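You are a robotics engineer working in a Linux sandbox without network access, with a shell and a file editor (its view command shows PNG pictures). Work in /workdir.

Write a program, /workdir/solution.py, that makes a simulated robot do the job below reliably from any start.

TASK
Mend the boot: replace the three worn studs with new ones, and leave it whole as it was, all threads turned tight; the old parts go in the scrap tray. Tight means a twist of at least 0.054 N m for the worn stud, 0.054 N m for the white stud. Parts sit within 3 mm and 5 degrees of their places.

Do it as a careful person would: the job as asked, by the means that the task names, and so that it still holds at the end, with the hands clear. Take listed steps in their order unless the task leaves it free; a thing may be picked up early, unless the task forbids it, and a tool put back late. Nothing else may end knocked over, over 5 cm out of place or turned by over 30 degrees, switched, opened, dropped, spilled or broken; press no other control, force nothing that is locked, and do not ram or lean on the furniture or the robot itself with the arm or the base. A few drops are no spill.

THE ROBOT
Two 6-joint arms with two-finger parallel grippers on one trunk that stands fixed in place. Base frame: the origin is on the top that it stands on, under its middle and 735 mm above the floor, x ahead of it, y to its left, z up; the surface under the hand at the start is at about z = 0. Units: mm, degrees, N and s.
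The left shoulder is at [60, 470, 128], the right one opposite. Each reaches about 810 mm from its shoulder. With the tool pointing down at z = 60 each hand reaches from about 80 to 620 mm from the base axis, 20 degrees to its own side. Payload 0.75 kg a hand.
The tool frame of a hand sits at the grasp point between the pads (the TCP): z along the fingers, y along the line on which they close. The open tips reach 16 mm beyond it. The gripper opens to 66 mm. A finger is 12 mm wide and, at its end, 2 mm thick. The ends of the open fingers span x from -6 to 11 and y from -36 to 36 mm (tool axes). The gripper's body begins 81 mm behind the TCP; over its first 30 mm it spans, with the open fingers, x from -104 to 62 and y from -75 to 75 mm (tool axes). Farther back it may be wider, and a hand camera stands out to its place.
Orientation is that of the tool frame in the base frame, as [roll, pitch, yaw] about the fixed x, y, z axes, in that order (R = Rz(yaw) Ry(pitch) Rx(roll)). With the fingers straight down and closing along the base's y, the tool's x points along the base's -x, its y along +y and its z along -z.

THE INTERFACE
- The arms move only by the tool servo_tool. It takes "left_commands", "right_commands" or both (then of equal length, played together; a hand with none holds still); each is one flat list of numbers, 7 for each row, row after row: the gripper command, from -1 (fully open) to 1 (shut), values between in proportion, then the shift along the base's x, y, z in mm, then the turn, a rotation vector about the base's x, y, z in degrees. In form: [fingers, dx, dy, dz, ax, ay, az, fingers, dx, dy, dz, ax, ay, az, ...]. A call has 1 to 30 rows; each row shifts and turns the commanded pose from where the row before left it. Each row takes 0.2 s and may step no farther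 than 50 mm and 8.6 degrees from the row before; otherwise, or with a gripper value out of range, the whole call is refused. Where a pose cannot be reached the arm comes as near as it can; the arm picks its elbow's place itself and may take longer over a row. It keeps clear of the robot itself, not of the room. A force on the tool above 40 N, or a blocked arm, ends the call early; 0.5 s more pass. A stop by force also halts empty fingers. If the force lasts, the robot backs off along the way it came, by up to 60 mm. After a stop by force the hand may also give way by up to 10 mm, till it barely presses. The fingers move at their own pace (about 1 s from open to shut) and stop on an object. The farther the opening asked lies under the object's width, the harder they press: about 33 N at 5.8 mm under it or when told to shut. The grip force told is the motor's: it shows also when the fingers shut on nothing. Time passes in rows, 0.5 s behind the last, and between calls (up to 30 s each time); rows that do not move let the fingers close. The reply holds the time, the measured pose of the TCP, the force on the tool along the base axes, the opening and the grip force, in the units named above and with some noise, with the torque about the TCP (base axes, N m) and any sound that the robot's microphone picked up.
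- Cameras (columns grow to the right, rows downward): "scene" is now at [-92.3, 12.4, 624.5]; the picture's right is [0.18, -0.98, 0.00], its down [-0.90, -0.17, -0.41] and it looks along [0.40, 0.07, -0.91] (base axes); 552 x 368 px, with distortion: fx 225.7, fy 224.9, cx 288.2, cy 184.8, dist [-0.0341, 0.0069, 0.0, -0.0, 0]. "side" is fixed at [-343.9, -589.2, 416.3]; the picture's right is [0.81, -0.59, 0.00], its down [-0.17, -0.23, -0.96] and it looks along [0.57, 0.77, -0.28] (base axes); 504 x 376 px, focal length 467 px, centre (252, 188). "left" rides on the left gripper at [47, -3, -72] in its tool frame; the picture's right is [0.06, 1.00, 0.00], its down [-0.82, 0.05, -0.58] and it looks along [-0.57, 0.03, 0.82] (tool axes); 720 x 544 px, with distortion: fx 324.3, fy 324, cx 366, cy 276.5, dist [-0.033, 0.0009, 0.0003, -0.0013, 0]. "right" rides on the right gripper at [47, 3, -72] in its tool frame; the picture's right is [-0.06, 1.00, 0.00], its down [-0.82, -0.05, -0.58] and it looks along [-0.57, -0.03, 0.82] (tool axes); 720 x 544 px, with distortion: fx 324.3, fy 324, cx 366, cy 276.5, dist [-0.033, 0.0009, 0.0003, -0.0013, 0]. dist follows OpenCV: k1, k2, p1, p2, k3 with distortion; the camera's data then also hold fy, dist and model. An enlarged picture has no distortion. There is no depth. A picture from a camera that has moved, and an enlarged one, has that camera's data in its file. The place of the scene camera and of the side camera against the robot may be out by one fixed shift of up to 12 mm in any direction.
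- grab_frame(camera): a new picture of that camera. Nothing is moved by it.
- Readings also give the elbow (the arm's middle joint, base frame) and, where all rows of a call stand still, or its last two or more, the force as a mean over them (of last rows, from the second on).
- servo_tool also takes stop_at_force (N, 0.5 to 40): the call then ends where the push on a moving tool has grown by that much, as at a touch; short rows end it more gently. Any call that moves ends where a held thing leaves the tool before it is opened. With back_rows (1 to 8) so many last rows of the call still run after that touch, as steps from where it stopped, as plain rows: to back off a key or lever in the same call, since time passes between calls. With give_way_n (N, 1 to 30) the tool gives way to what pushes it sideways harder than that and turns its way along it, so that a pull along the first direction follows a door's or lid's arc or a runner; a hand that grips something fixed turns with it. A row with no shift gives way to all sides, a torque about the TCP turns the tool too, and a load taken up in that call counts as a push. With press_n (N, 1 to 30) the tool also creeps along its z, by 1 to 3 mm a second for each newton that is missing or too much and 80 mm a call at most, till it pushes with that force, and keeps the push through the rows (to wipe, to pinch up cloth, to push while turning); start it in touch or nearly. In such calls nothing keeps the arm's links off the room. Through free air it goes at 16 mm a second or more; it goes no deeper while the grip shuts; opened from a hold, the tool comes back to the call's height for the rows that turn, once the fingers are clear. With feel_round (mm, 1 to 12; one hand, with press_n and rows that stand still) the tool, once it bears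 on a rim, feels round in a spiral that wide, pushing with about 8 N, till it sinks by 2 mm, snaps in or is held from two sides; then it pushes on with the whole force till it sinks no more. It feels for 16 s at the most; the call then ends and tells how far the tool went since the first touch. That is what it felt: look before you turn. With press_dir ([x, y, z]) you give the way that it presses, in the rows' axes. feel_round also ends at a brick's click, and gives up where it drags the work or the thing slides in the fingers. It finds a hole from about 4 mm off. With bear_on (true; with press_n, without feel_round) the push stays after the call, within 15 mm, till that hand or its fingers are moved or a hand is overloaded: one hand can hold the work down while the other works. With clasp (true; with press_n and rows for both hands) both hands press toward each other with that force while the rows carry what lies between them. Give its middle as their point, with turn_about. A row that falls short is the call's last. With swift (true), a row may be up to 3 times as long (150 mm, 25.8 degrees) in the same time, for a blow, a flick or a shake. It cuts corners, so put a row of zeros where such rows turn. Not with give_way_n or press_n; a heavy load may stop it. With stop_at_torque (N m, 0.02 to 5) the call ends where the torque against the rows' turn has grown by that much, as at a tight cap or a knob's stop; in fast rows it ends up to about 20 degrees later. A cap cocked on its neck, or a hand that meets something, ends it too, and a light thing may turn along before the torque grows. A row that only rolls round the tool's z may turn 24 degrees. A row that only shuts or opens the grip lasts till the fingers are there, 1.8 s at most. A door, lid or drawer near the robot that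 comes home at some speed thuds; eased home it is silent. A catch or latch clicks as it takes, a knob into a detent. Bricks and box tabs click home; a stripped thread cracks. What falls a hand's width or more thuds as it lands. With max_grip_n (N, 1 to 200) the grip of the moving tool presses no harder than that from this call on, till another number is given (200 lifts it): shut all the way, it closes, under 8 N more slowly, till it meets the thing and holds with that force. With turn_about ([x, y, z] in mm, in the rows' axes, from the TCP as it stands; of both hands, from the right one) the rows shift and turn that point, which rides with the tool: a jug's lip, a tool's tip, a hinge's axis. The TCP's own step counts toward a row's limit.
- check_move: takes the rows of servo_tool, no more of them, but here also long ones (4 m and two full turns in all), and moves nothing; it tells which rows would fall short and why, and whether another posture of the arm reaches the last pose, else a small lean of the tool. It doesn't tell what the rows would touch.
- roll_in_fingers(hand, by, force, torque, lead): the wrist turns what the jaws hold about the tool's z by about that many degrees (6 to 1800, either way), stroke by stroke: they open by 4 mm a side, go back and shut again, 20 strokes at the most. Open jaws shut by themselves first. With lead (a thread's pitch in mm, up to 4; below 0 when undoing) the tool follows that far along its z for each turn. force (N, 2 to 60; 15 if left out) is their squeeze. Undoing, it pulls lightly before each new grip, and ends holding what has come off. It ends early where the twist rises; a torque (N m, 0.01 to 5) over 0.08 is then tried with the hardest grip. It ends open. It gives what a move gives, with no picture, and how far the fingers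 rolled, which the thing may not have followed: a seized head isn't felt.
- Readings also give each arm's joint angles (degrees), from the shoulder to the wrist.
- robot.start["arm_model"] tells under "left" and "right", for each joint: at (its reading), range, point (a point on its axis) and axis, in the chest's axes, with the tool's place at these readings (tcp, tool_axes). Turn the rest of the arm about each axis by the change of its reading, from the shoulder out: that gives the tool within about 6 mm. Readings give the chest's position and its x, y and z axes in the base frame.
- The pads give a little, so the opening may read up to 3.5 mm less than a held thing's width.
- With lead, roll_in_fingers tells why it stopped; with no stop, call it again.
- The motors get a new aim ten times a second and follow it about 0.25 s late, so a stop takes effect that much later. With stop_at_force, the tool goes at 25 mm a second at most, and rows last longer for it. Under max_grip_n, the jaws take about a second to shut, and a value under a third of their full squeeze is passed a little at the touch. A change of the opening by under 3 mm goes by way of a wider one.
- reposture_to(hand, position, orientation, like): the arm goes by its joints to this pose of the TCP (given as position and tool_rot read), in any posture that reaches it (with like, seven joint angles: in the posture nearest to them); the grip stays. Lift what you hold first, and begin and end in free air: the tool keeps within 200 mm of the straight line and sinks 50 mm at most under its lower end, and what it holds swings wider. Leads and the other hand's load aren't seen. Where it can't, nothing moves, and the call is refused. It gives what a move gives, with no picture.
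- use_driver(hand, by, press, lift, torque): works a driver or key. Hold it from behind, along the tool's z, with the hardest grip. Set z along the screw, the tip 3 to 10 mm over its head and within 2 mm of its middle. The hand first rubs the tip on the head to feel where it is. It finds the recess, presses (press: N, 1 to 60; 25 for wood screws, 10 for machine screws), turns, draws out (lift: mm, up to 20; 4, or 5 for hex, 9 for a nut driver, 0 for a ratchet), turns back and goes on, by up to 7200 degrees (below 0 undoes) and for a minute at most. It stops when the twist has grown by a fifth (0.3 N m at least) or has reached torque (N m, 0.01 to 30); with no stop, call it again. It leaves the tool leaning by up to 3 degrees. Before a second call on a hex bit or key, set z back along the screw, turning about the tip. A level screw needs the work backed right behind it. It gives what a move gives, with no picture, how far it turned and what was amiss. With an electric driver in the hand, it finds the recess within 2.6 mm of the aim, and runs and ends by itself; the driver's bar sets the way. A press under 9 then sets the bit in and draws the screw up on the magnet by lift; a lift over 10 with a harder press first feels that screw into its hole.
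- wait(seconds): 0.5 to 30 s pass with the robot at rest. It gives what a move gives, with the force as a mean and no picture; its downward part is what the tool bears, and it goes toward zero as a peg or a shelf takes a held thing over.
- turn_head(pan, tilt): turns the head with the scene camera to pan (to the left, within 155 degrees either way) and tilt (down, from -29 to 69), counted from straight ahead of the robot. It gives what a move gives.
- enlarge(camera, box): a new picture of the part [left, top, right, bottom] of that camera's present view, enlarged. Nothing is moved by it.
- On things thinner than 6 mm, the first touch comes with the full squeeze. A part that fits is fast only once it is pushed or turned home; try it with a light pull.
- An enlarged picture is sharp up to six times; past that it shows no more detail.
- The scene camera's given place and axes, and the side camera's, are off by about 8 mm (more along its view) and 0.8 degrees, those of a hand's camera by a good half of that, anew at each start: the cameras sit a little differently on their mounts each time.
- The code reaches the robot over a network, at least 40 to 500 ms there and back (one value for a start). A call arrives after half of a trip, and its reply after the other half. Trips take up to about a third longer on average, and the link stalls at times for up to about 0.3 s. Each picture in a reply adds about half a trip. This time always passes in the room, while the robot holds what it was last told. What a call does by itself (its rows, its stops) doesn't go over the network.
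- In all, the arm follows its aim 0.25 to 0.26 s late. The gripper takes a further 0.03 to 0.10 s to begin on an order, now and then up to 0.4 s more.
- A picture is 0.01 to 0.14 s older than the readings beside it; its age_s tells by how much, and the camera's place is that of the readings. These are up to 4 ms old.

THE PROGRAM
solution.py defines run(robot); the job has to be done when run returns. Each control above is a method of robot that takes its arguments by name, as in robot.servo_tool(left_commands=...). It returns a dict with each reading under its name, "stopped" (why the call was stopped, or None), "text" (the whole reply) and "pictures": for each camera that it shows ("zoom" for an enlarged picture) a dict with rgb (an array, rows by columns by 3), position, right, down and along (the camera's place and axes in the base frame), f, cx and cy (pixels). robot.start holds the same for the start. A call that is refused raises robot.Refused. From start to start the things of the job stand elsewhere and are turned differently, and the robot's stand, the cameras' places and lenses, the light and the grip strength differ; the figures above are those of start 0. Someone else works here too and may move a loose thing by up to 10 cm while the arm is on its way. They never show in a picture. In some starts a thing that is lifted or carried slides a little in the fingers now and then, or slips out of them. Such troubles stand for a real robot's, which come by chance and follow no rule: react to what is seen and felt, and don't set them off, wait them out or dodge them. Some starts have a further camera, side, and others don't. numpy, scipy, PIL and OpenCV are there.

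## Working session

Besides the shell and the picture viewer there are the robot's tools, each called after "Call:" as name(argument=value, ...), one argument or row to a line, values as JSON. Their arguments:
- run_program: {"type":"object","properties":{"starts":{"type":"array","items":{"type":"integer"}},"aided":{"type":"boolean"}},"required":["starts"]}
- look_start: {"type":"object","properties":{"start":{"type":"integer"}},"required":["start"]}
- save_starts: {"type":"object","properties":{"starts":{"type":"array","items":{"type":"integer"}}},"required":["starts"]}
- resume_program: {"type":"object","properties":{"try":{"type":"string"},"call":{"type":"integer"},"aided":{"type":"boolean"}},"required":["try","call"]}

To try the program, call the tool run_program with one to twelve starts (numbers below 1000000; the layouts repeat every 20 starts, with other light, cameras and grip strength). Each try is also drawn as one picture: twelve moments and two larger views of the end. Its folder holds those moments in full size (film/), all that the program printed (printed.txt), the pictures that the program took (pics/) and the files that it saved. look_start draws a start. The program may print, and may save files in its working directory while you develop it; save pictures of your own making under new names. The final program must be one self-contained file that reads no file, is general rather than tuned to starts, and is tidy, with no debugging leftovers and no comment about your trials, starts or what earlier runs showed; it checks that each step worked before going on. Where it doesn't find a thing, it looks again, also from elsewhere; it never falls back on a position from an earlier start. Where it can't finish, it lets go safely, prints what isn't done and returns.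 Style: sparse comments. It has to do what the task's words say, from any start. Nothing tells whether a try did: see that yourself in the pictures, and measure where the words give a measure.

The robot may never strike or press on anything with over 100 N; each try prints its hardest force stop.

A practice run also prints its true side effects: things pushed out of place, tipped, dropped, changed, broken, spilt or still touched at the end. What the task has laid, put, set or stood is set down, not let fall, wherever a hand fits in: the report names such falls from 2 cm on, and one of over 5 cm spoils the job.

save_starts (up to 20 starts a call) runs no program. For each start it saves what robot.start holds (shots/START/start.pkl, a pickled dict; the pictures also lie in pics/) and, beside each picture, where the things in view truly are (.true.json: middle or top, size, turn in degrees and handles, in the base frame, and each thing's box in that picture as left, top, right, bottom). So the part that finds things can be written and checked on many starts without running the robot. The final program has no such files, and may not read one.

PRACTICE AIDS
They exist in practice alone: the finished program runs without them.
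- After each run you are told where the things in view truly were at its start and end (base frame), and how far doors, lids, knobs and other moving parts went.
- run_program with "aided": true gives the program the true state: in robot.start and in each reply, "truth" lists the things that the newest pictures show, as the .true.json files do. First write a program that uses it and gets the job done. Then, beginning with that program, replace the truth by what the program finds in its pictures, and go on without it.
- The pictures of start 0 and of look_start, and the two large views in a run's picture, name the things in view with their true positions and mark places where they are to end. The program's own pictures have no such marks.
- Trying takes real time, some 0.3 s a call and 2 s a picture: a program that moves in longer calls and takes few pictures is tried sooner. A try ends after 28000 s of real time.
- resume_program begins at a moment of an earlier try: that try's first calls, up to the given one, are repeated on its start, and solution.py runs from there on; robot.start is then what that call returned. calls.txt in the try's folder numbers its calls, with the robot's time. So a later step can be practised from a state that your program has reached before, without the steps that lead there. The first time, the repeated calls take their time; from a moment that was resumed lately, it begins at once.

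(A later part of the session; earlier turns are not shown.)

View /workdir/runs/003_start0/pics/006_right.png

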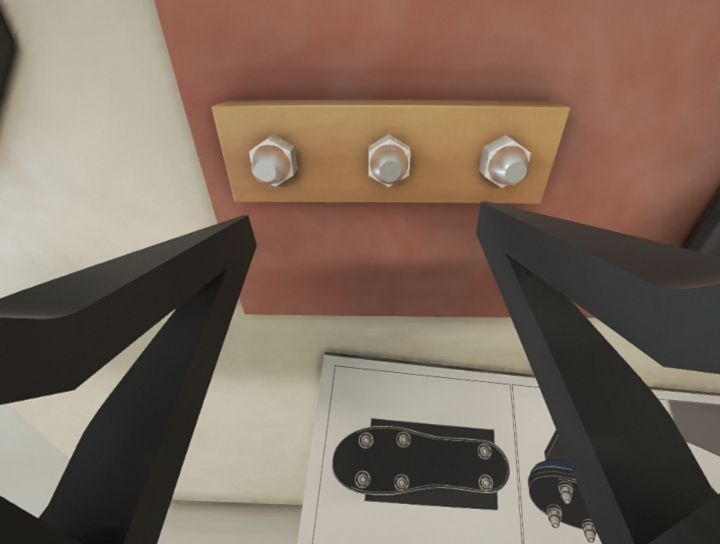

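View /workdir/runs/003_start0/pics/010_left.png

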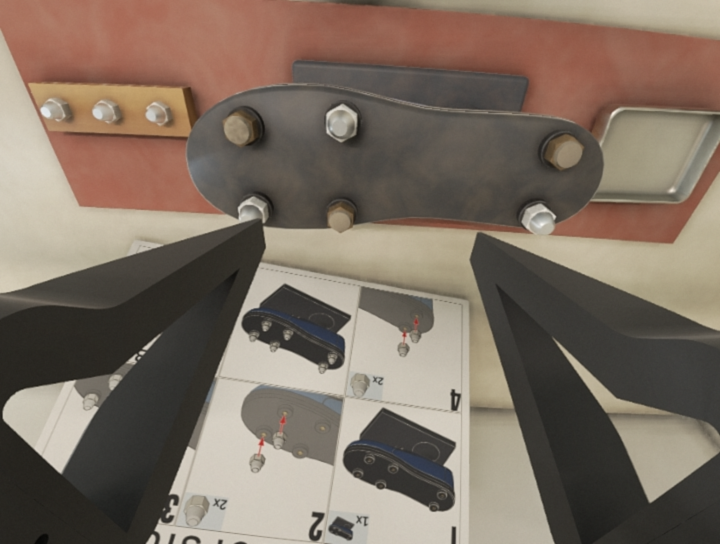

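View /workdir/runs/003_start0/pics/016_left.png

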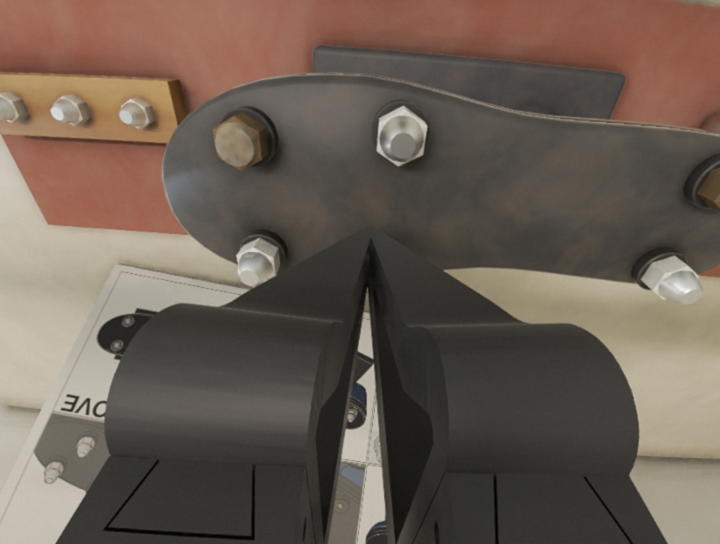

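View /workdir/runs/003_start0/pics/014_zoom.png

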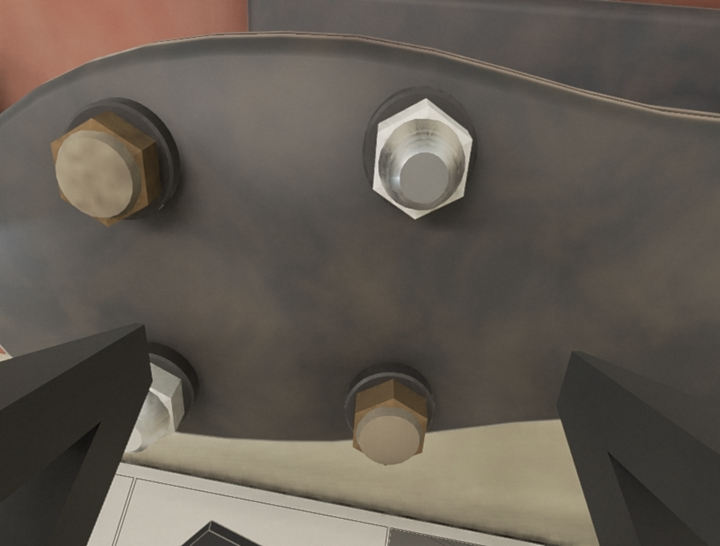

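View /workdir/runs/003_start0/pics/017_zoom.png

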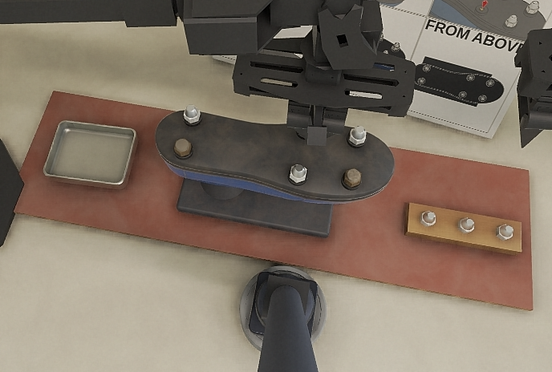

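```bash
cd /workdir; mkdir -p dev; cat > dev/lib.py <<'EOF'
import numpy as np, os, pickle
from scipy.spatial.transform import Rotation as Rot
np.set_printoptions(precision=2,suppress=True,linewidth=200)
DOWN=np.diag([-1.,1,-1])
def rv(v): return Rot.from_rotvec(np.array(v,float),degrees=True).as_matrix()
def logr(R): return Rot.from_matrix(R).as_rotvec(degrees=True)
class Dev:
    def __init__(s,robot):
        s.robot=robot; s.r=robot.start; s.cmd={h:s.pose(h) for h in('left','right')}; s.g={'left':-1,'right':-1}; s.n=0
    def pose(s,h):
        r=s.r; return np.array(r[h+'_position']),Rot.from_euler('xyz',r[h+'_tool_rot'],degrees=True).as_matrix()
    def show(s,h,tag=''):
        r=s.r; p,R=s.pose(h)
        print(tag,h,'t',r['time'],'cmd',s.cmd[h][0],'p',p,'e',p-s.cmd[h][0],logr(R@s.cmd[h][1].T),'F',r[h+'_wrist_force'],'T',r[h+'_torque'],'w',r[h+'_grip_width'],r[h+'_grip_force'],r['stopped'])
    def move(s,h,p,R=None,g=None,step=25,still=0,**kw):
        p0,R0=s.cmd[h]
        if R is None: R=R0
        if g is not None: s.g[h]=g
        g=s.g[h]
        d=np.array(p,float)-p0; w=logr(R@R0.T)
        n=int(max(1,np.ceil(np.linalg.norm(d)/step),np.ceil(np.linalg.norm(w)/8)))
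        rows=[g,*(d/n),*(w/n)]*n+[g,0,0,0,0,0,0]*still
        s.r=s.robot.servo_tool(**{h+'_commands':[float(x) for x in rows]},**kw)
        s.cmd[h]=(np.array(p,float),R)
        return s.r
    def snap(s,h,tag,box=None):
        r=s.robot.grab_frame(camera=h) if box is None else s.robot.enlarge(camera=h,box=box)
        pic=list(r['pictures'].values())[0]
        pickle.dump(dict(pic=pic,r={k:v for k,v in s.r.items() if k not in('pictures','text')},hand=h,truth=r.get('truth')),open(f's{s.n:02d}_{tag}.pkl','wb')); s.n+=1
        return pic
    def thing(s,name):
        return [np.array(t['centre']) for t in s.robot.start['truth'] if t['name']==name and 'centre' in t]
EOF
cat > solution.py <<'EOF'
import sys; sys.path.insert(0,'/workdir/dev')
from lib import *
def run(robot):
    d=Dev(robot); b=d.thing('boot stand')[0]; bx,by=b[:2]
    d.move('right',[200,-300,300],DOWN)
    h='left'
    d.move(h,[bx,by,220],DOWN,still=2); d.show(h)
    for ax in range(3):
        for st in [1,1,1,1,1,1,-1,-1,-1,-1,-1,-1,-1,-1]:
            p=d.cmd[h][0].copy(); p[ax]+=st
            d.move(h,p); d.show(h,f'ax{ax} {st}')
    robot.wait(seconds=5); d.move(h,d.cmd[h][0]); d.show(h,'wait')
    for h in('left','right'):
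        oy=0 if h=='left' else -60
        for k,(dx,dy,z,w) in enumerate([(20,0,260,(0,0,0)),(0,-30,200,(0,0,0)),(0,-30,200,(0,0,45)),(0,-30,200,(0,0,-45)),(0,-30,200,(0,0,-80)),(0,-30,200,(0,0,80)),(50,0,220,(0,25,0)),(-25,-30,180,(0,0,0))]):
            d.move(h,[bx+dx,by+dy+oy,z],rv(w)@DOWN,still=3); d.show(h)
            d.snap(h,f'{h}{k}')
            if k in(1,6): d.snap(h,f'{h}{k}z',[180,20,540,292])
        d.move(h,[200,300 if h=='left' else -300,300],DOWN)
EOF
```

```text
(no output)
```

Call:
run_program(
  starts=[1],
  aided=true,
)

```text
start 1: the program ran to its end; ended at 104 s after 84 calls; force stops 0; side effects: none; picture: runs/004_start1/film.png
truly, at the start (base frame, mm): white stud middle [197.0, -161.0, 31.0], turned -90.0 degrees; white stud middle [236.0, -48.0, 140.0], turned -90.0 degrees; white stud middle [178.0, 10.0, 140.0], turned -90.0 degrees; white stud middle [197.0, -208.0, 31.0], turned -90.0 degrees; white stud middle [197.0, -255.0, 31.0], turned -90.0 degrees; white stud middle [228.0, 140.0, 140.0], turned -90.0 degrees; worn stud middle [184.0, -48.0, 137.0], turned -90.0 degrees; worn stud middle [236.0, 10.0, 137.0], turned -90.0 degrees; worn stud middle [185.0, 140.0, 137.0], turned -90.0 degrees; scrap tray top [207.0, 287.0, 12.0], turned -87.0 degrees; boot stand middle [207.0, 42.0, 71.0], turned -90.0 degrees; stud block middle [197.0, -208.0, 16.0], turned -90.0 degrees; stud leaflet middle [483.0, 66.0, 133.0], turned -80.0 degrees; red work board middle [207.0, 42.0, 4.0], turned -90.0 degrees; scrap tray middle [207.0, 287.0, 19.0], turned -87.0 degrees
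truly, at the end (base frame, mm): white stud middle [197.0, -161.0, 31.0], turned -90.0 degrees; white stud middle [236.0, -48.0, 140.0], turned -90.0 degrees; white stud middle [178.0, 10.0, 140.0], turned -90.0 degrees; white stud middle [197.0, -208.0, 31.0], turned -90.0 degrees; white stud middle [197.0, -255.0, 31.0], turned -90.0 degrees; white stud middle [228.0, 140.0, 140.0], turned -90.0 degrees; worn stud middle [184.0, -48.0, 137.0], turned -90.0 degrees; worn stud middle [236.0, 10.0, 137.0], turned -90.0 degrees; worn stud middle [185.0, 140.0, 137.0], turned -90.0 degrees; scrap tray top [207.0, 287.0, 12.0], turned -87.0 degrees; scrap tray middle [207.0, 287.0, 19.0], turned -87.0 degrees; stud block middle [197.0, -208.0, 16.0], turned -90.0 degrees; boot stand middle [207.0, 42.0, 71.0], turned -90.0 degrees; red work board middle [207.0, 42.0, 4.0], turned -90.0 degrees; stud leaflet middle [483.0, 66.0, 133.0], turned -80.0 degrees
 -0.2 -0. ] F [1.0, -1.7, 1.9] T [0.11, 0.03, 0.0] w 65.9 0.1 None
 left t 48.0 cmd [227.  42. 260.] p [226.   44.6 261.9] e [-1.   2.6  1.9] [-0.1 -0.2  0.1] F [-4.1, 11.4, -5.8] T [-0.19, -0.1, 0.01] w 65.9 0.0 None
 left t 50.1 cmd [207.  12. 200.] p [206.7  14.3 203. ] e [-0.3  2.3  3. ] [-0.5 -0.3 -0.1] F [0.1, 0.1, 3.5] T [0.19, 0.08, -0.01] w 65.9 0.0 None
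 left t 52.8 cmd [207.  12. 200.] p [206.5  14.2 199.8] e [-0.5  2.2 -0.2] [ 0.42 -0.71 -0.3 ] F [-2.5, 10.1, -4.4] T [-0.18, 0.01, 0.02] w 65.9 0.1 None
 left t 56.6 cmd [207.  12. 200.] p [205.8  14.  199.8] e [-1.2  2.  -0.2] [0.07 0.5  0.2 ] F [-1.8, 6.5, -2.5] T [-0.17, -0.13, 0.01] w 65.9 0.0 None
 left t 59.1 cmd [207.  12. 200.] p [205.1  13.7 199.7] e [-1.9  1.7 -0.3] [0.3  1.17 0.1 ] F [-0.7, 2.0, -0.1] T [0.22, -0.01, 0.03] w 65.9 0.2 None
 left t 64.7 cmd [207.  12. 200.] p [207.1  15.  199.9] e [ 0.1  3.  -0.1] [ 1.25 -0.42 -0.1 ] F [-3.1, 10.6, -4.4] T [-0.18, -0.02, 0.02] w 65.9 0.0 None
 left t 68.3 cmd [257.  42. 220.] p [254.4  44.1 219.8] e [-2.6  2.1 -0.2] [ 0.36 -0.2   0.63] F [-7.5, 12.3, -5.8] T [-0.11, -0.22, 0.1] w 65.9 0.1 None
 left t 70.7 cmd [182.  12. 180.] p [179.5  11.6 170.9] e [-2.5 -0.4 -9.1] [ 0.8  0.2 -0.4] F [3.9, -12.1, 2.7] T [0.18, 0.12, 0.0] w 65.9 0.0 None
 right t 77.7 cmd [227. -18. 260.] p [226.5 -19.2 261.5] e [-0.5 -1.2  1.5] [ 0.  -0.1  0.1] F [-5.6, -13.3, -8.0] T [0.23, -0.02, 0.02] w 65.9 0.0 None
 right t 79.7 cmd [207. -48. 200.] p [205.4 -45.4 195.2] e [-1.6  2.6 -4.8] [-0.8  0.2  0.1] F [4.3, 11.3, 3.2] T [-0.15, 0.15, 0.0] w 65.9 0.1 None
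 right t 82.5 cmd [207. -48. 200.] p [204.9 -48.3 194.3] e [-2.1 -0.3 -5.7] [-0.92  0.92 -0.  ] F [-0.2, 2.3, -2.5] T [0.19, -0.08, 0.02] w 65.9 0.3 None
 right t 86.3 cmd [207. -48. 200.] p [206.7 -48.5 195.4] e [-0.3 -0.5 -4.6] [-1.06 -0.5   0.1 ] F [1.7, 1.1, -1.5] T [0.23, 0.01, 0.01] w 65.9 0.1 None
 right t 88.7 cmd [207. -48. 200.] p [205.1 -49.3 201. ] e [-1.9 -1.3  1. ] [-1.42 -0.56  0.1 ] F [-3.4, -9.5, -4.3] T [0.2, -0.02, 0.01] w 65.9 0.1 None
 right t 94.4 cmd [207. -48. 200.] p [204.9 -49.3 197.1] e [-2.1 -1.3 -2.9] [-0.83  1.06 -0.01] F [0.0, 0.5, -1.5] T [0.07, 0.01, 0.01] w 65.9 0.0 None
 right t 98.0 cmd [257. -18. 220.] p [255.7 -19.5 219.6] e [-1.3 -1.5 -0.4] [-0.09 -0.1  -0.36] F [-8.6, -13.9, -6.3] T [0.09, -0.18, -0.12] w 65.9 0.0 None
 right t 100.4 cmd [182. -48. 180.] p [178.3 -48.2 173.8] e [-3.7 -0.2 -6.2] [-0.9  0.3  0.4] F [3.2, 10.6, 2.3] T [-0.17, 0.14, 0.03] w 65.9 0.1 None
```

```bash
cd /workdir/runs/004_start1; head -45 printed.txt | sed 's/ left t/ /; s/ p \[[^]]*\]//; s/ T \[.*//' 
```

```text
  4.5 cmd [207.  42. 220.] e [-0.4  3.8  4.2] [-0.3 -0.2 -0.2] F [0.8, -0.8, 3.9]
ax0 1  5.3 cmd [208.  42. 220.] e [-1.5  3.6  2.1] [-0.1 -0.1 -0.2] F [-0.5, 2.5, 1.3]
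ax0 1  6.1 cmd [209.  42. 220.] e [-2.2  3.1  1.3] [-0.  -0.1 -0.1] F [-2.9, 3.7, -0.6]
ax0 1  7.0 cmd [210.  42. 220.] e [-2.4  2.8 -0.8] [ 0.2 -0.  -0.1] F [-3.5, 9.9, -5.1]
ax0 1  7.8 cmd [211.  42. 220.] e [-2.5  2.   0.6] [ 0.2 -0.  -0. ] F [-3.5, 10.1, -4.5]
ax0 1  8.6 cmd [212.  42. 220.] e [-3.3  1.9  0.8] [ 0.2 -0.  -0. ] F [-4.0, 10.0, -4.8]
ax0 1  9.4 cmd [213.  42. 220.] e [-3.   2.3  0.6] [ 0.2 -0.  -0. ] F [-3.5, 9.8, -5.0]
ax0 -1  10.4 cmd [212.  42. 220.] e [-1.7  2.1  0.5] [ 0.3 -0.  -0. ] F [-3.9, 9.7, -5.1]
ax0 -1  11.2 cmd [211.  42. 220.] e [-0.7  2.   0.6] [ 0.2 -0.  -0. ] F [-1.3, 4.0, 0.2]
ax0 -1  12.1 cmd [210.  42. 220.] e [0.  1.9 0.6] [ 0.2 -0.  -0. ] F [-0.3, 1.9, -0.1]
ax0 -1  12.9 cmd [209.  42. 220.] e [-0.3  1.6  0.8] [ 0.3 -0.  -0. ] F [2.2, -5.0, 3.5]
ax0 -1  13.7 cmd [208.  42. 220.] e [-0.5  1.   0.7] [ 0.3 -0.  -0. ] F [2.0, -5.6, 3.3]
ax0 -1  14.5 cmd [207.  42. 220.] e [-0.4  0.7  0.5] [ 0.3 -0.  -0. ] F [2.5, -5.5, 3.9]
ax0 -1  15.3 cmd [206.  42. 220.] e [0.5 0.8 0.4] [ 0.3 -0.  -0. ] F [2.1, -5.1, 3.7]
ax0 -1  16.2 cmd [205.  42. 220.] e [ 0.3  0.5 -0.2] [ 0.3 -0.  -0. ] F [3.0, -6.2, 3.6]
ax1 1  17.1 cmd [205.  43. 220.] e [ 0.3 -0.4 -0.3] [ 0.3 -0.  -0. ] F [2.4, -5.5, 3.0]
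ax1 1  18.1 cmd [205.  44. 220.] e [-0.1 -1.1 -3.5] [ 0.5 -0.  -0. ] F [3.2, -9.0, 3.3]
ax1 1  18.9 cmd [205.  45. 220.] e [ 0.  -1.5 -5.4] [ 0.7  0.1 -0. ] F [3.7, -10.8, 4.7]
ax1 1  19.8 cmd [205.  46. 220.] e [-0.1 -2.2 -5.9] [ 0.8  0.1 -0. ] F [3.2, -12.4, 4.3]
ax1 1  20.6 cmd [205.  47. 220.] e [-0.4 -2.  -7.4] [ 0.8  0.1 -0. ] F [4.3, -12.8, 3.8]
ax1 1  21.4 cmd [205.  48. 220.] e [-0.9 -1.7 -7.2] [ 0.8  0.1 -0. ] F [3.9, -12.5, 3.0]
ax1 -1  22.3 cmd [205.  47. 220.] e [-0.9 -0.6 -7.1] [ 0.8  0.1 -0. ] F [3.7, -12.6, 3.8]
ax1 -1  23.1 cmd [205.  46. 220.] e [-0.9  0.5 -7. ] [ 0.8  0.1 -0. ] F [0.3, -2.6, -1.8]
ax1 -1  23.9 cmd [205.  45. 220.] e [-0.9  1.5 -6.8] [ 0.8  0.1 -0. ] F [1.4, -3.1, -1.5]
ax1 -1  24.8 cmd [205.  44. 220.] e [-0.7  1.8 -4.4] [0.5 0.  0. ] F [-1.7, 5.1, -5.1]
ax1 -1  25.7 cmd [205.  43. 220.] e [-0.6  2.6 -4. ] [0.5 0.  0. ] F [-2.0, 6.5, -4.0]
ax1 -1  26.6 cmd [205.  42. 220.] e [-0.4  2.4 -1.3] [ 0.1 -0.1  0. ] F [-2.4, 9.4, -4.5]
ax1 -1  27.5 cmd [205.  41. 220.] e [-0.1  2.6 -0.4] [-0.1 -0.2 -0. ] F [-3.0, 9.3, -4.8]
ax1 -1  28.3 cmd [205.  40. 220.] e [ 0.3  2.5 -0.4] [-0.1 -0.2 -0. ] F [-3.8, 10.8, -4.1]
ax2 1  29.1 cmd [205.  40. 221.] e [-0.3  2.4 -0.5] [-0.  -0.2  0. ] F [-2.9, 10.0, -5.3]
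ax2 1  29.9 cmd [205.  40. 222.] e [-0.8  2.5 -0.7] [-0.  -0.2  0. ] F [-3.0, 10.4, -4.7]
ax2 1  30.8 cmd [205.  40. 223.] e [-1.2  2.9 -1.4] [ 0.1 -0.1  0. ] F [-2.6, 8.0, -4.6]
ax2 1  31.6 cmd [205.  40. 224.] e [-1.1  2.7 -1.3] [ 0.1 -0.1  0. ] F [-3.1, 8.7, -5.1]
ax2 1  32.5 cmd [205.  40. 225.] e [-1.3  3.1 -2.1] [ 0.2 -0.1  0. ] F [-1.9, 7.5, -3.9]
ax2 1  33.3 cmd [205.  40. 226.] e [-1.1  3.1 -2.5] [ 0.2 -0.1  0. ] F [-2.3, 8.4, -4.2]
ax2 -1  34.1 cmd [205.  40. 225.] e [-1.   3.  -1.3] [ 0.2 -0.1  0. ] F [-2.0, 7.3, -4.2]
ax2 -1  35.0 cmd [205.  40. 224.] e [-1.   2.9 -0.3] [ 0.2 -0.1  0. ] F [-1.7, 4.2, -0.8]
ax2 -1  35.9 cmd [205.  40. 223.] e [-0.9  2.4  0.8] [-0.  -0.2  0. ] F [0.3, -3.2, 3.3]
ax2 -1  36.7 cmd [205.  40. 222.] e [-0.7  1.8  0.6] [-0.1 -0.2 -0. ] F [0.4, -4.4, 3.4]
ax2 -1  37.5 cmd [205.  40. 221.] e [-0.6  1.6  1.1] [-0.2 -0.2 -0. ] F [2.0, -4.3, 3.6]
ax2 -1  38.4 cmd [205.  40. 220.] e [-0.5  1.4  1.8] [-0.2 -0.3 -0. ] F [0.4, -2.9, 3.2]
ax2 -1  39.2 cmd [205.  40. 219.] e [-0.5  1.1  1.6] [-0.3 -0.3 -0. ] F [1.6, -4.4, 3.8]
ax2 -1  40.0 cmd [205.  40. 218.] e [-0.4  1.   2.1] [-0.3 -0.3 -0. ] F [1.8, -4.3, 4.2]
wait  46.4 cmd [205.  40. 218.] e [-0.5  1.2  0.7] [-0.1 -0.2 -0. ] F [1.0, -1.7, 1.9]
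  48.0 cmd [227.  42. 260.] e [-1.   2.6  1.9] [-0.1 -0.2  0.1] F [-4.1, 11.4, -5.8]
```

```bash
cd /workdir; cat > dev/v.py <<'EOF'
import pickle,glob,sys,cv2,numpy as np
def load(run,pat='*'):
    return [dict(pickle.load(open(f,'rb')),f=f) for f in sorted(glob.glob(f'/workdir/runs/{run}*/s{pat}.pkl'))]
def sheet(ims,fn,cols=3,scale=1):
    h=max(i.shape[0] for i in ims); w=max(i.shape[1] for i in ims)
    rows=(len(ims)+cols-1)//cols
    o=np.zeros((rows*h,cols*w,3),np.uint8)
    for k,i in enumerate(ims):
        if i.ndim==2: i=np.dstack([i]*3)
        o[k//cols*h:k//cols*h+i.shape[0],k%cols*w:k%cols*w+i.shape[1]]=i
    if scale!=1: o=cv2.resize(o,None,fx=scale,fy=scale,interpolation=cv2.INTER_AREA if scale<1 else cv2.INTER_CUBIC)
    cv2.imwrite('/workdir/pics/'+fn,o[...,::-1])
EOF
cd dev; python3 -c "
from v import *
S=load('004'); print([s['f'].split('/')[-1] for s in S])
sheet([s['pic']['rgb'] for s in S[:9]],'a.png',3,0.7)
"
```

```text
['s00_left0.pkl', 's01_left1.pkl', 's02_left1z.pkl', 's03_left2.pkl', 's04_left3.pkl', 's05_left4.pkl', 's06_left5.pkl', 's07_left6.pkl', 's08_left6z.pkl', 's09_left7.pkl', 's10_right0.pkl', 's11_right1.pkl', 's12_right1z.pkl', 's13_right2.pkl', 's14_right3.pkl', 's15_right4.pkl', 's16_right5.pkl', 's17_right6.pkl', 's18_right6z.pkl', 's19_right7.pkl']
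```

View /workdir/pics/a.png

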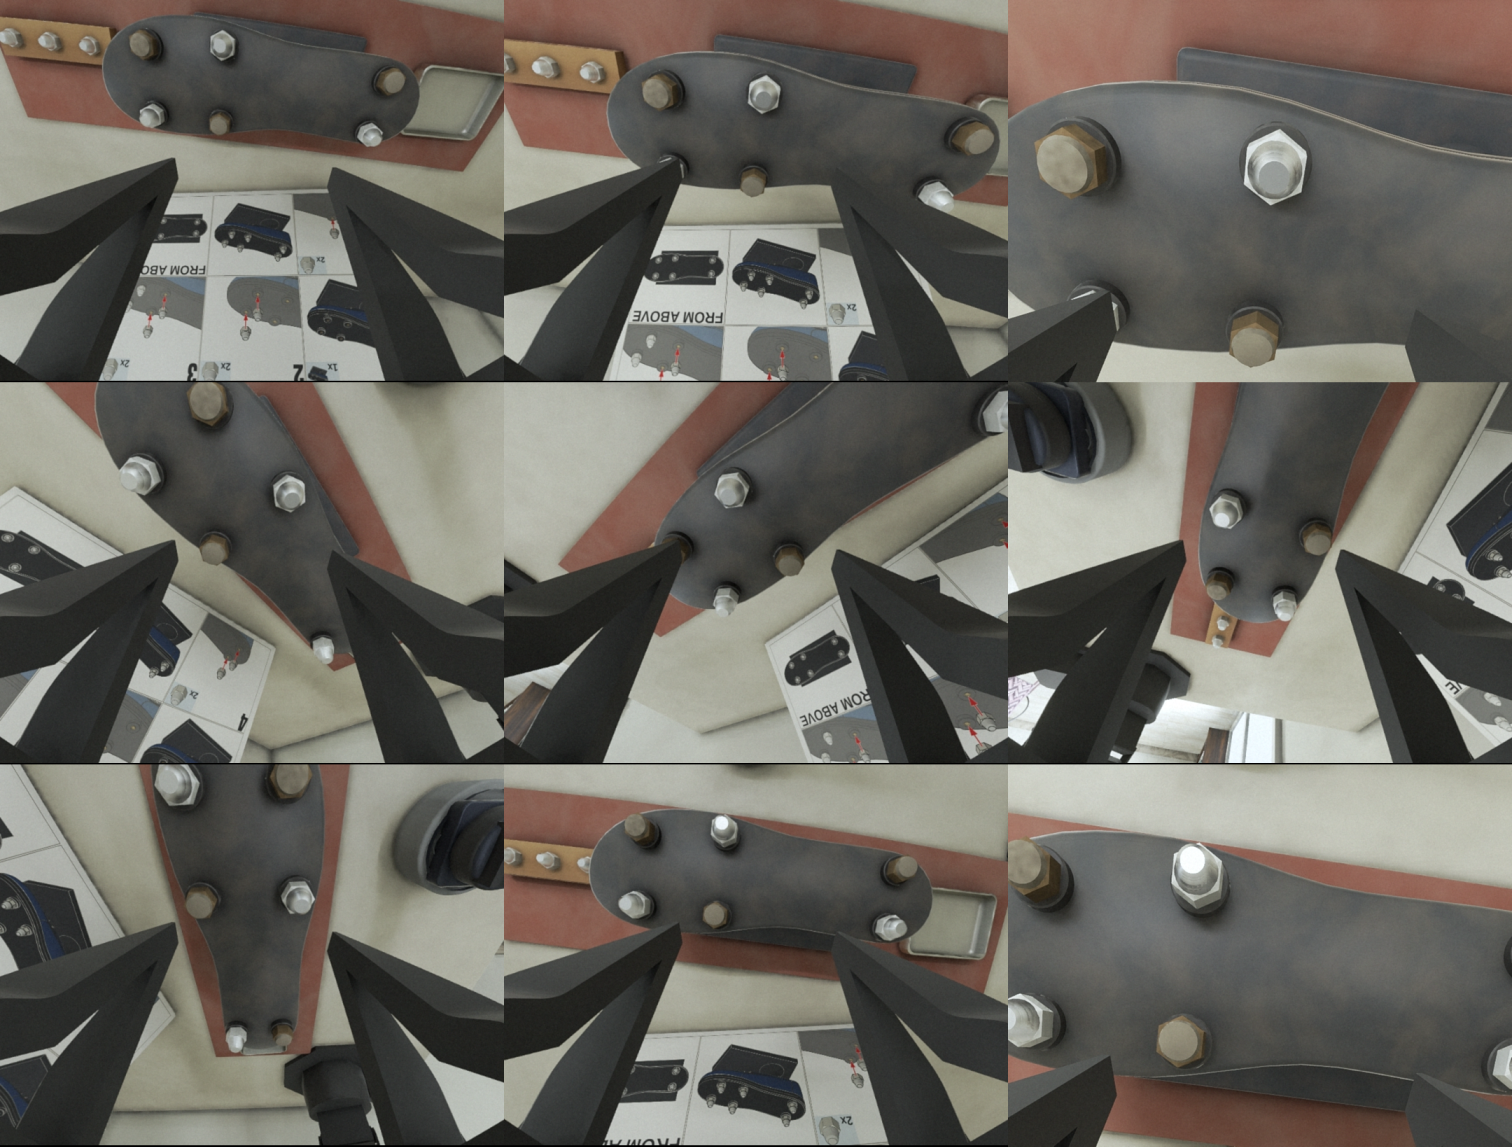

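```bash
cd /workdir; cat > solution.py <<'EOF'
import sys; sys.path.insert(0,'/workdir/dev')
from lib import *
def run(robot):
    d=Dev(robot); b=d.thing('boot stand')[0]; bx,by=b[:2]
    for h,s in(('left',1),('right',-1)):
        d.move(h,[380,s*400,150],DOWN,still=2); d.show(h)
        for w in (66,44,24,16,0):
            d.move(h,d.cmd[h][0],g=1-w/33); d.move(h,d.cmd[h][0],still=2); d.show(h); d.snap(h,f'{h}f{w}')
        d.move(h,[300,s*330,300],DOWN,g=-1)
    h='right'
    d.move(h,[bx,by-200,260],rv([0,0,90])@DOWN,still=2)
    d.move(h,[bx,by-140,185],rv([35,0,0])@rv([0,0,90])@DOWN,still=2); d.show(h)
    d.snap(h,'side'); d.snap(h,'sidez',[240,130,500,330])
    d.move(h,[bx,by-200,300],DOWN,still=2)
EOF
```

```text
(no output)
```

Call:
run_program(
  starts=[2],
  aided=true,
)

```text
start 2: the program ran to its end; ended at 44 s after 39 calls; force stops 0; side effects: none; picture: runs/005_start2/film.png
truly, at the start (base frame, mm): white stud middle [247.0, -161.0, 31.0], turned -90.0 degrees; white stud middle [286.0, -48.0, 140.0], turned -90.0 degrees; white stud middle [228.0, 10.0, 140.0], turned -90.0 degrees; white stud middle [247.0, -208.0, 31.0], turned -90.0 degrees; white stud middle [247.0, -255.0, 31.0], turned -90.0 degrees; white stud middle [278.0, 140.0, 140.0], turned -90.0 degrees; worn stud middle [234.0, -48.0, 137.0], turned -90.0 degrees; worn stud middle [286.0, 10.0, 137.0], turned -90.0 degrees; worn stud middle [235.0, 140.0, 137.0], turned -90.0 degrees; scrap tray top [257.0, 287.0, 12.0], turned -87.0 degrees; boot stand middle [257.0, 42.0, 71.0], turned -90.0 degrees; stud block middle [247.0, -208.0, 16.0], turned -90.0 degrees; red work board middle [257.0, 42.0, 4.0], turned -90.0 degrees; scrap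 tray middle [257.0, 287.0, 19.0], turned -87.0 degrees; stud leaflet middle [534.0, -20.0, 133.0], turned -80.0 degrees
truly, at the end (base frame, mm): white stud middle [247.0, -161.0, 31.0], turned -90.0 degrees; white stud middle [286.0, -48.0, 140.0], turned -90.0 degrees; white stud middle [228.0, 10.0, 140.0], turned -90.0 degrees; white stud middle [247.0, -208.0, 31.0], turned -90.0 degrees; white stud middle [247.0, -255.0, 31.0], turned -90.0 degrees; white stud middle [278.0, 140.0, 140.0], turned -90.0 degrees; worn stud middle [234.0, -48.0, 137.0], turned -90.0 degrees; worn stud middle [286.0, 10.0, 137.0], turned -90.0 degrees; worn stud middle [235.0, 140.0, 137.0], turned -90.0 degrees; scrap tray top [257.0, 287.0, 12.0], turned -87.0 degrees; stud block middle [247.0, -208.0, 16.0], turned -90.0 degrees; scrap tray middle [257.0, 287.0, 19.0], turned -87.0 degrees; boot stand middle [257.0, 42.0, 71.0], turned -90.0 degrees; red work board middle [257.0, 42.0, 4.0], turned -90.0 degrees; stud leaflet middle [534.0, -20.0, 133.0], turned -80.0 degrees
 left t 3.8 cmd [380. 400. 150.] p [378.7 399.1 155.6] e [-1.3 -0.9  5.6] [-0.6 -0.2  0.1] F [1.8, 0.5, 3.1] T [0.12, 0.23, 0.02] w 65.9 0.0 None
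 left t 5.7 cmd [380. 400. 150.] p [378.6 399.4 155.2] e [-1.4 -0.6  5.2] [-0.6 -0.1  0.1] F [1.1, 0.1, 2.6] T [0.08, 0.21, 0.02] w 65.9 0.0 None
 left t 8.2 cmd [380. 400. 150.] p [378.3 399.  154.8] e [-1.7 -1.   4.8] [-0.9 -0.   0.1] F [-0.1, -0.2, 2.4] T [0.08, 0.21, 0.0] w 44.2 0.0 None
 left t 10.7 cmd [380. 400. 150.] p [377.8 399.1 154.4] e [-2.2 -0.9  4.4] [-0.9  0.1  0.1] F [0.3, -0.4, 1.9] T [-0.02, 0.13, 0.0] w 24.0 0.0 None
 left t 13.0 cmd [380. 400. 150.] p [377.7 399.2 154. ] e [-2.3 -0.8  4. ] [-0.9  0.1  0.1] F [-0.4, 1.2, 2.3] T [0.01, 0.17, -0.03] w 16.0 0.0 None
 left t 15.3 cmd [380. 400. 150.] p [377.8 399.3 153.9] e [-2.2 -0.7  3.9] [-0.9  0.1  0.1] F [-2.4, 0.2, 0.2] T [-0.05, -0.03, 0.01] w 0.0 24.5 None
 right t 21.4 cmd [ 380. -400.  150.] p [ 377.7 -401.   154.8] e [-2.3 -1.   4.8] [0.8 0.  0. ] F [1.3, 0.3, 4.2] T [-0.14, 0.13, 0.03] w 65.9 0.2 None
 right t 23.3 cmd [ 380. -400.  150.] p [ 377.5 -401.1  154.4] e [-2.5 -1.1  4.4] [0.8 0.  0. ] F [0.9, -0.5, 3.2] T [-0.14, 0.2, 0.0] w 65.9 0.1 None
 right t 25.8 cmd [ 380. -400.  150.] p [ 377.6 -401.1  153.6] e [-2.4 -1.1  3.6] [0.8 0.  0. ] F [0.8, 0.1, 3.7] T [0.01, 0.17, -0.01] w 44.2 0.0 None
 right t 28.1 cmd [ 380. -400.  150.] p [ 377.5 -401.1  153.6] e [-2.5 -1.1  3.6] [ 0.8  0.1 -0. ] F [0.9, 0.1, 2.0] T [0.01, 0.09, 0.02] w 24.0 0.1 None
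 right t 30.4 cmd [ 380. -400.  150.] p [ 377.3 -401.2  153.2] e [-2.7 -1.2  3.2] [ 0.8  0.1 -0. ] F [-0.3, -0.2, 1.4] T [0.03, 0.13, -0.02] w 16.0 0.0 None
 right t 32.6 cmd [ 380. -400.  150.] p [ 377.3 -401.3  152.8] e [-2.7 -1.3  2.8] [ 0.8  0.2 -0. ] F [-0.7, -0.2, 0.5] T [0.1, -0.1, -0.02] w 0.0 25.5 None
 right t 40.3 cmd [257. -98. 185.] p [254.6 -99.  182.6] e [-2.4 -1.  -2.4] [-1.1   1.65  0.83] F [4.7, 7.2, 1.2] T [-0.17, 0.05, 0.13] w 65.9 0.1 None
```

```bash
cd /workdir/dev; python3 -c "
from v import *
S=load('005'); print([s['f'].split('/')[-1] for s in S])
sheet([S[i]['pic']['rgb'] for i in (0,1,3,8,10,11)],'a.png',3,0.75)
"
```

```text
['s00_leftf66.pkl', 's01_leftf44.pkl', 's02_leftf24.pkl', 's03_leftf16.pkl', 's04_leftf0.pkl', 's05_rightf66.pkl', 's06_rightf44.pkl', 's07_rightf24.pkl', 's08_rightf16.pkl', 's09_rightf0.pkl', 's10_side.pkl', 's11_sidez.pkl']
```

View /workdir/pics/a.png

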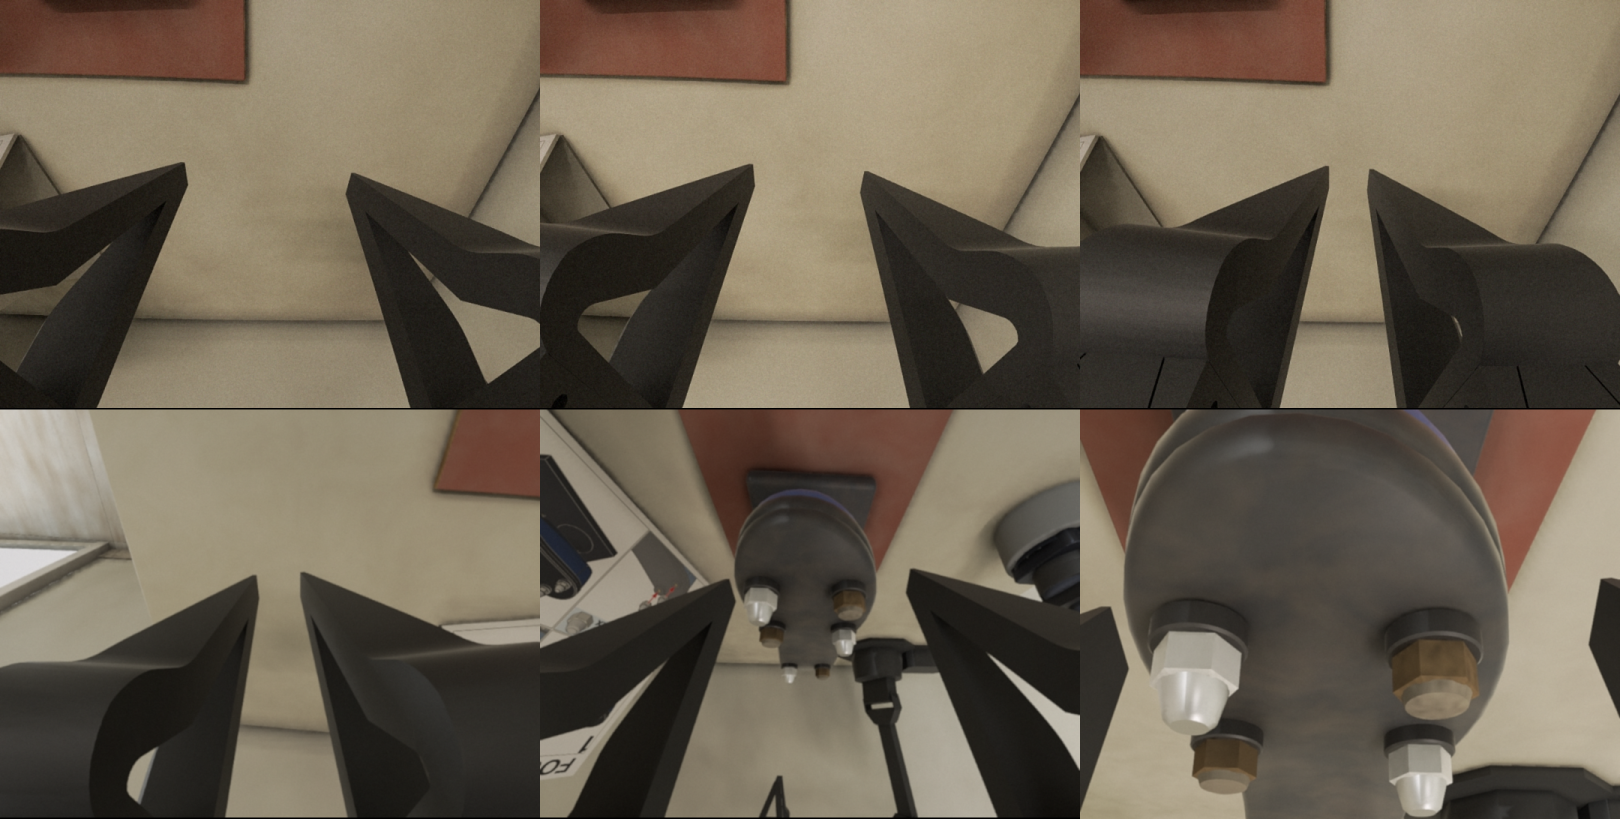

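```bash
cd /workdir/dev; cat > vis.py <<'EOF'
import numpy as np, cv2
from scipy.spatial.transform import Rotation as Rot
from scipy.ndimage import map_coordinates
np.set_printoptions(precision=2,suppress=True,linewidth=200)
def rv(v): return Rot.from_rotvec(np.array(v,float),degrees=True).as_matrix()
def logr(R): return Rot.from_matrix(R).as_rotvec(degrees=True)
def toolpose(r,h): return np.array(r[h+'_position']),Rot.from_euler('xyz',r[h+'_tool_rot'],degrees=True).as_matrix()
class Cam:
    def __init__(s,pic,c=None,R=None):
        s.pic=pic
        s.c=np.array(pic['position'],float) if c is None else c
        s.R=Rot.from_matrix(np.c_[pic['right'],pic['down'],pic['along']]).as_matrix() if R is None else R
        s.f=np.array([pic['f'],pic.get('fy',pic['f'])]); s.o=np.array([pic['cx'],pic['cy']])-0.5
        s.k=np.array(pic.get('dist',np.zeros(5)),float)
    def moved(s,d,pivot=None):
        pivot=s.c if pivot is None else pivot
        Q=rv(d[3:]); return Cam(s.pic,pivot+Q@(s.c-pivot)+d[:3],Q@s.R)
    def px(s,P):
        X=(np.asarray(P,float)-s.c)@s.R
        z=np.maximum(X[...,2],1e-3); x,y=X[...,0]/z,X[...,1]/z
        r2=np.minimum(x*x+y*y,4); k1,k2,p1,p2,_=s.k
        a=1+k1*r2+k2*r2*r2
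        return np.stack([x*a+2*p1*x*y+p2*(r2+2*x*x),y*a+p1*(r2+2*y*y)+2*p2*x*y],-1)*s.f+s.o
    def ray(s,uv):
        K=np.array([[s.f[0],0,s.o[0]],[0,s.f[1],s.o[1]],[0,0,1]])
        n=cv2.undistortPoints(np.asarray(uv,float).reshape(-1,1,2),K,s.k).reshape(-1,2)
        return np.c_[n,np.ones(len(n))]@s.R.T
    def on(s,uv,z):
        d=s.ray(uv); return s.c+d*((z-s.c[2])/d[:,2])[:,None]
def sample(img,uv):
    return map_coordinates(img,[uv[...,1],uv[...,0]],order=1,mode='nearest')
def search(img,uv,n,rng,sign):
    t=np.arange(-rng-1,rng+1.01,0.5)
    tg=np.c_[-n[:,1],n[:,0]]
    pr=sum(sample(img,uv[:,None]+n[:,None]*t[None,:,None]+tg[:,None]*o) for o in(-1,0,1))/3
    g=(pr[:,4:]-pr[:,:-4])/2*np.reshape(sign,(-1,1)); t=t[2:-2]
    k=np.clip(g.argmax(1),1,len(t)-2); i=np.arange(len(k))
    a,b,c=g[i,k-1],g[i,k],g[i,k+1]
    ok=(b>=a)&(b>=c)
    off=np.clip((a-c)/(2*np.minimum(a-2*b+c,-1e-6)),-1,1)
    return t[k]+0.5*off,b*ok
EOF
cat > fing.py <<'EOF'
from vis import *; from v import *
from scipy.optimize import least_squares
import sys
def fpts(g,w):
    xa,xb,t,s2,s3x,s3y=g
    P=[];T=[];S=[]
    for s in(-1,1):
        A=np.array([xa,0,16]);B=np.array([xb,0,16]);A2=np.array([xa,t,16])
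        for a,b,n,sg in((A,B,8,1),(B,B+np.array([-s2,0,-1])*40,20,1),(A2,A2+np.array([s3x,s3y,-1])*22,20,-1)):
            u=np.linspace(.12,.88,n)[:,None]; p=a+(b-a)*u+[0,w/2,0]
            P.append(p*[1,s,1]); T.append(np.tile((b-a)/np.linalg.norm(b-a)*[1,s,1],(n,1))); S+= [sg*s]*n
    return np.vstack(P),np.vstack(T),np.array(S)
def toolcam(pic,r,h):
    p,R=toolpose(r,h); c=Cam(pic); return Cam(pic,R.T@(c.c-p),R.T@c.R)
def normals(cam,P,T,S):
    uv=cam.px(P); t=cam.px(P+T*.1)-uv; t/=np.linalg.norm(t,axis=1)[:,None]
    return uv,np.c_[-t[:,1],t[:,0]]*S[:,None]
if __name__=='__main__':
    D=[]
    for i in range(20):
        r=pickle.load(open(f'/workdir/shots/{i}/start.pkl','rb'))
        for h in('left','right'): D.append(((i,h),r['pictures'][h],r,h))
    for s in load('005')[:10]:
        if s['r'][s['hand']+'_grip_width']>10: D.append(((2,s['hand']),s['pic'],s['r'],s['hand']))
    for s in load('004'):
        if 'z.' not in s['f']: D.append(((1,s['hand']),s['pic'],s['r'],s['hand']))
    keys=sorted(set(d[0] for d in D)); M={k:np.zeros(6) for k in keys}
    cams=[toolcam(*d[1:]) for d in D]
    print(np.mean([c.c for c,d in zip(cams,D) if d[3]=='left'],0),np.mean([c.c for c,d in zip(cams,D) if d[3]=='right'],0))
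    G=[cv2.GaussianBlur(d[1]['rgb'].astype(np.float32).mean(2),(0,0),.7) for d in D]
    g=np.array([4.5,-6,1.2,.2,.2,.55])
    for it,rng in enumerate([30,20,10,6,4,3,2,2]):
        C=[]
        for d,c,im in zip(D,cams,G):
            P,T,S=fpts(g,d[2][d[3]+'_grip_width']); cam=c.moved(M[d[0]])
            uv,n=normals(cam,P,T,S); o,st=search(np.log(im+10),uv,n,rng,1); C.append((uv+n*o[:,None],n,(st>.06)*1.))
        def res(x):
            out=[]
            for d,c,(m,n,w) in zip(D,cams,C):
                k=keys.index(d[0]); P,_,_=fpts(x[:6],d[2][d[3]+'_grip_width'])
                out.append(((c.moved(x[6+6*k:12+6*k]).px(P)-m)*n).sum(1)*w)
            return np.r_[np.concatenate(out),(x[6:].reshape(-1,6)/[3,3,3,.3,.3,.3]).ravel()*.5]
        x=least_squares(res,np.r_[g,np.concatenate([M[k] for k in keys])],loss='cauchy',f_scale=max(.5,rng/5),max_nfev=8).x
        g=x[:6]; M={k:x[6+6*i:12+6*i] for i,k in enumerate(keys)}
        print(rng,np.round(g,3).tolist(),np.median(abs(res(x))))
    A=np.array(list(M.values())); print(A.mean(0),A.std(0),abs(A).max(0))
    pickle.dump((g,M),open('fing.pkl','wb'))
    ims=[]
    for j in (0,1,43,9):
        d=D[j]; im=d[1]['rgb'].copy(); P,T,S=fpts(g,d[2][d[3]+'_grip_width']); uv=cams[j].moved(M[d[0]]).px(P)
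        im=cv2.resize(im[180:400,140:600],None,fx=1.5,fy=1.5)
        for u in uv: cv2.circle(im,tuple(np.int32(((u-[140,180])*1.5+.25)*16)),16,(0,255,0),-1,cv2.LINE_AA,4)
        ims.append(im)
    sheet(ims,'a.png',2)
EOF
time python3 fing.py
```

```text
[ 47.51  -2.71 -71.76] [ 47.67   2.82 -72.06]
30 [6.425, -2.43, 1.777, 0.172, 0.233, 0.339] 1.48528307125407
20 [7.114, -2.218, 2.109, 0.171, 0.224, 0.368] 0.5322746111940551
10 [7.308, -2.144, 2.426, 0.169, 0.23, 0.351] 0.2992161062541003
6 [7.265, -2.26, 2.425, 0.167, 0.233, 0.343] 0.1759664551796612
4 [7.216, -2.461, 2.057, 0.164, 0.228, 0.365] 0.13049287966466253
3 [7.224, -2.424, 2.132, 0.164, 0.232, 0.354] 0.1093827003937752
2 [7.402, -2.233, 2.203, 0.164, 0.234, 0.349] 0.10146780111171988
2 [7.404, -2.224, 2.229, 0.164, 0.234, 0.349] 0.09981272647420451
[ 0.18  0.02  1.14 -0.04 -0.24  0.05] [2.38 2.28 3.65 0.73 1.27 1.2 ] [5.35 6.06 8.19 3.24 7.7  4.94]
real	2m55.683s
user	2m55.929s
sys	0m1.205s
```

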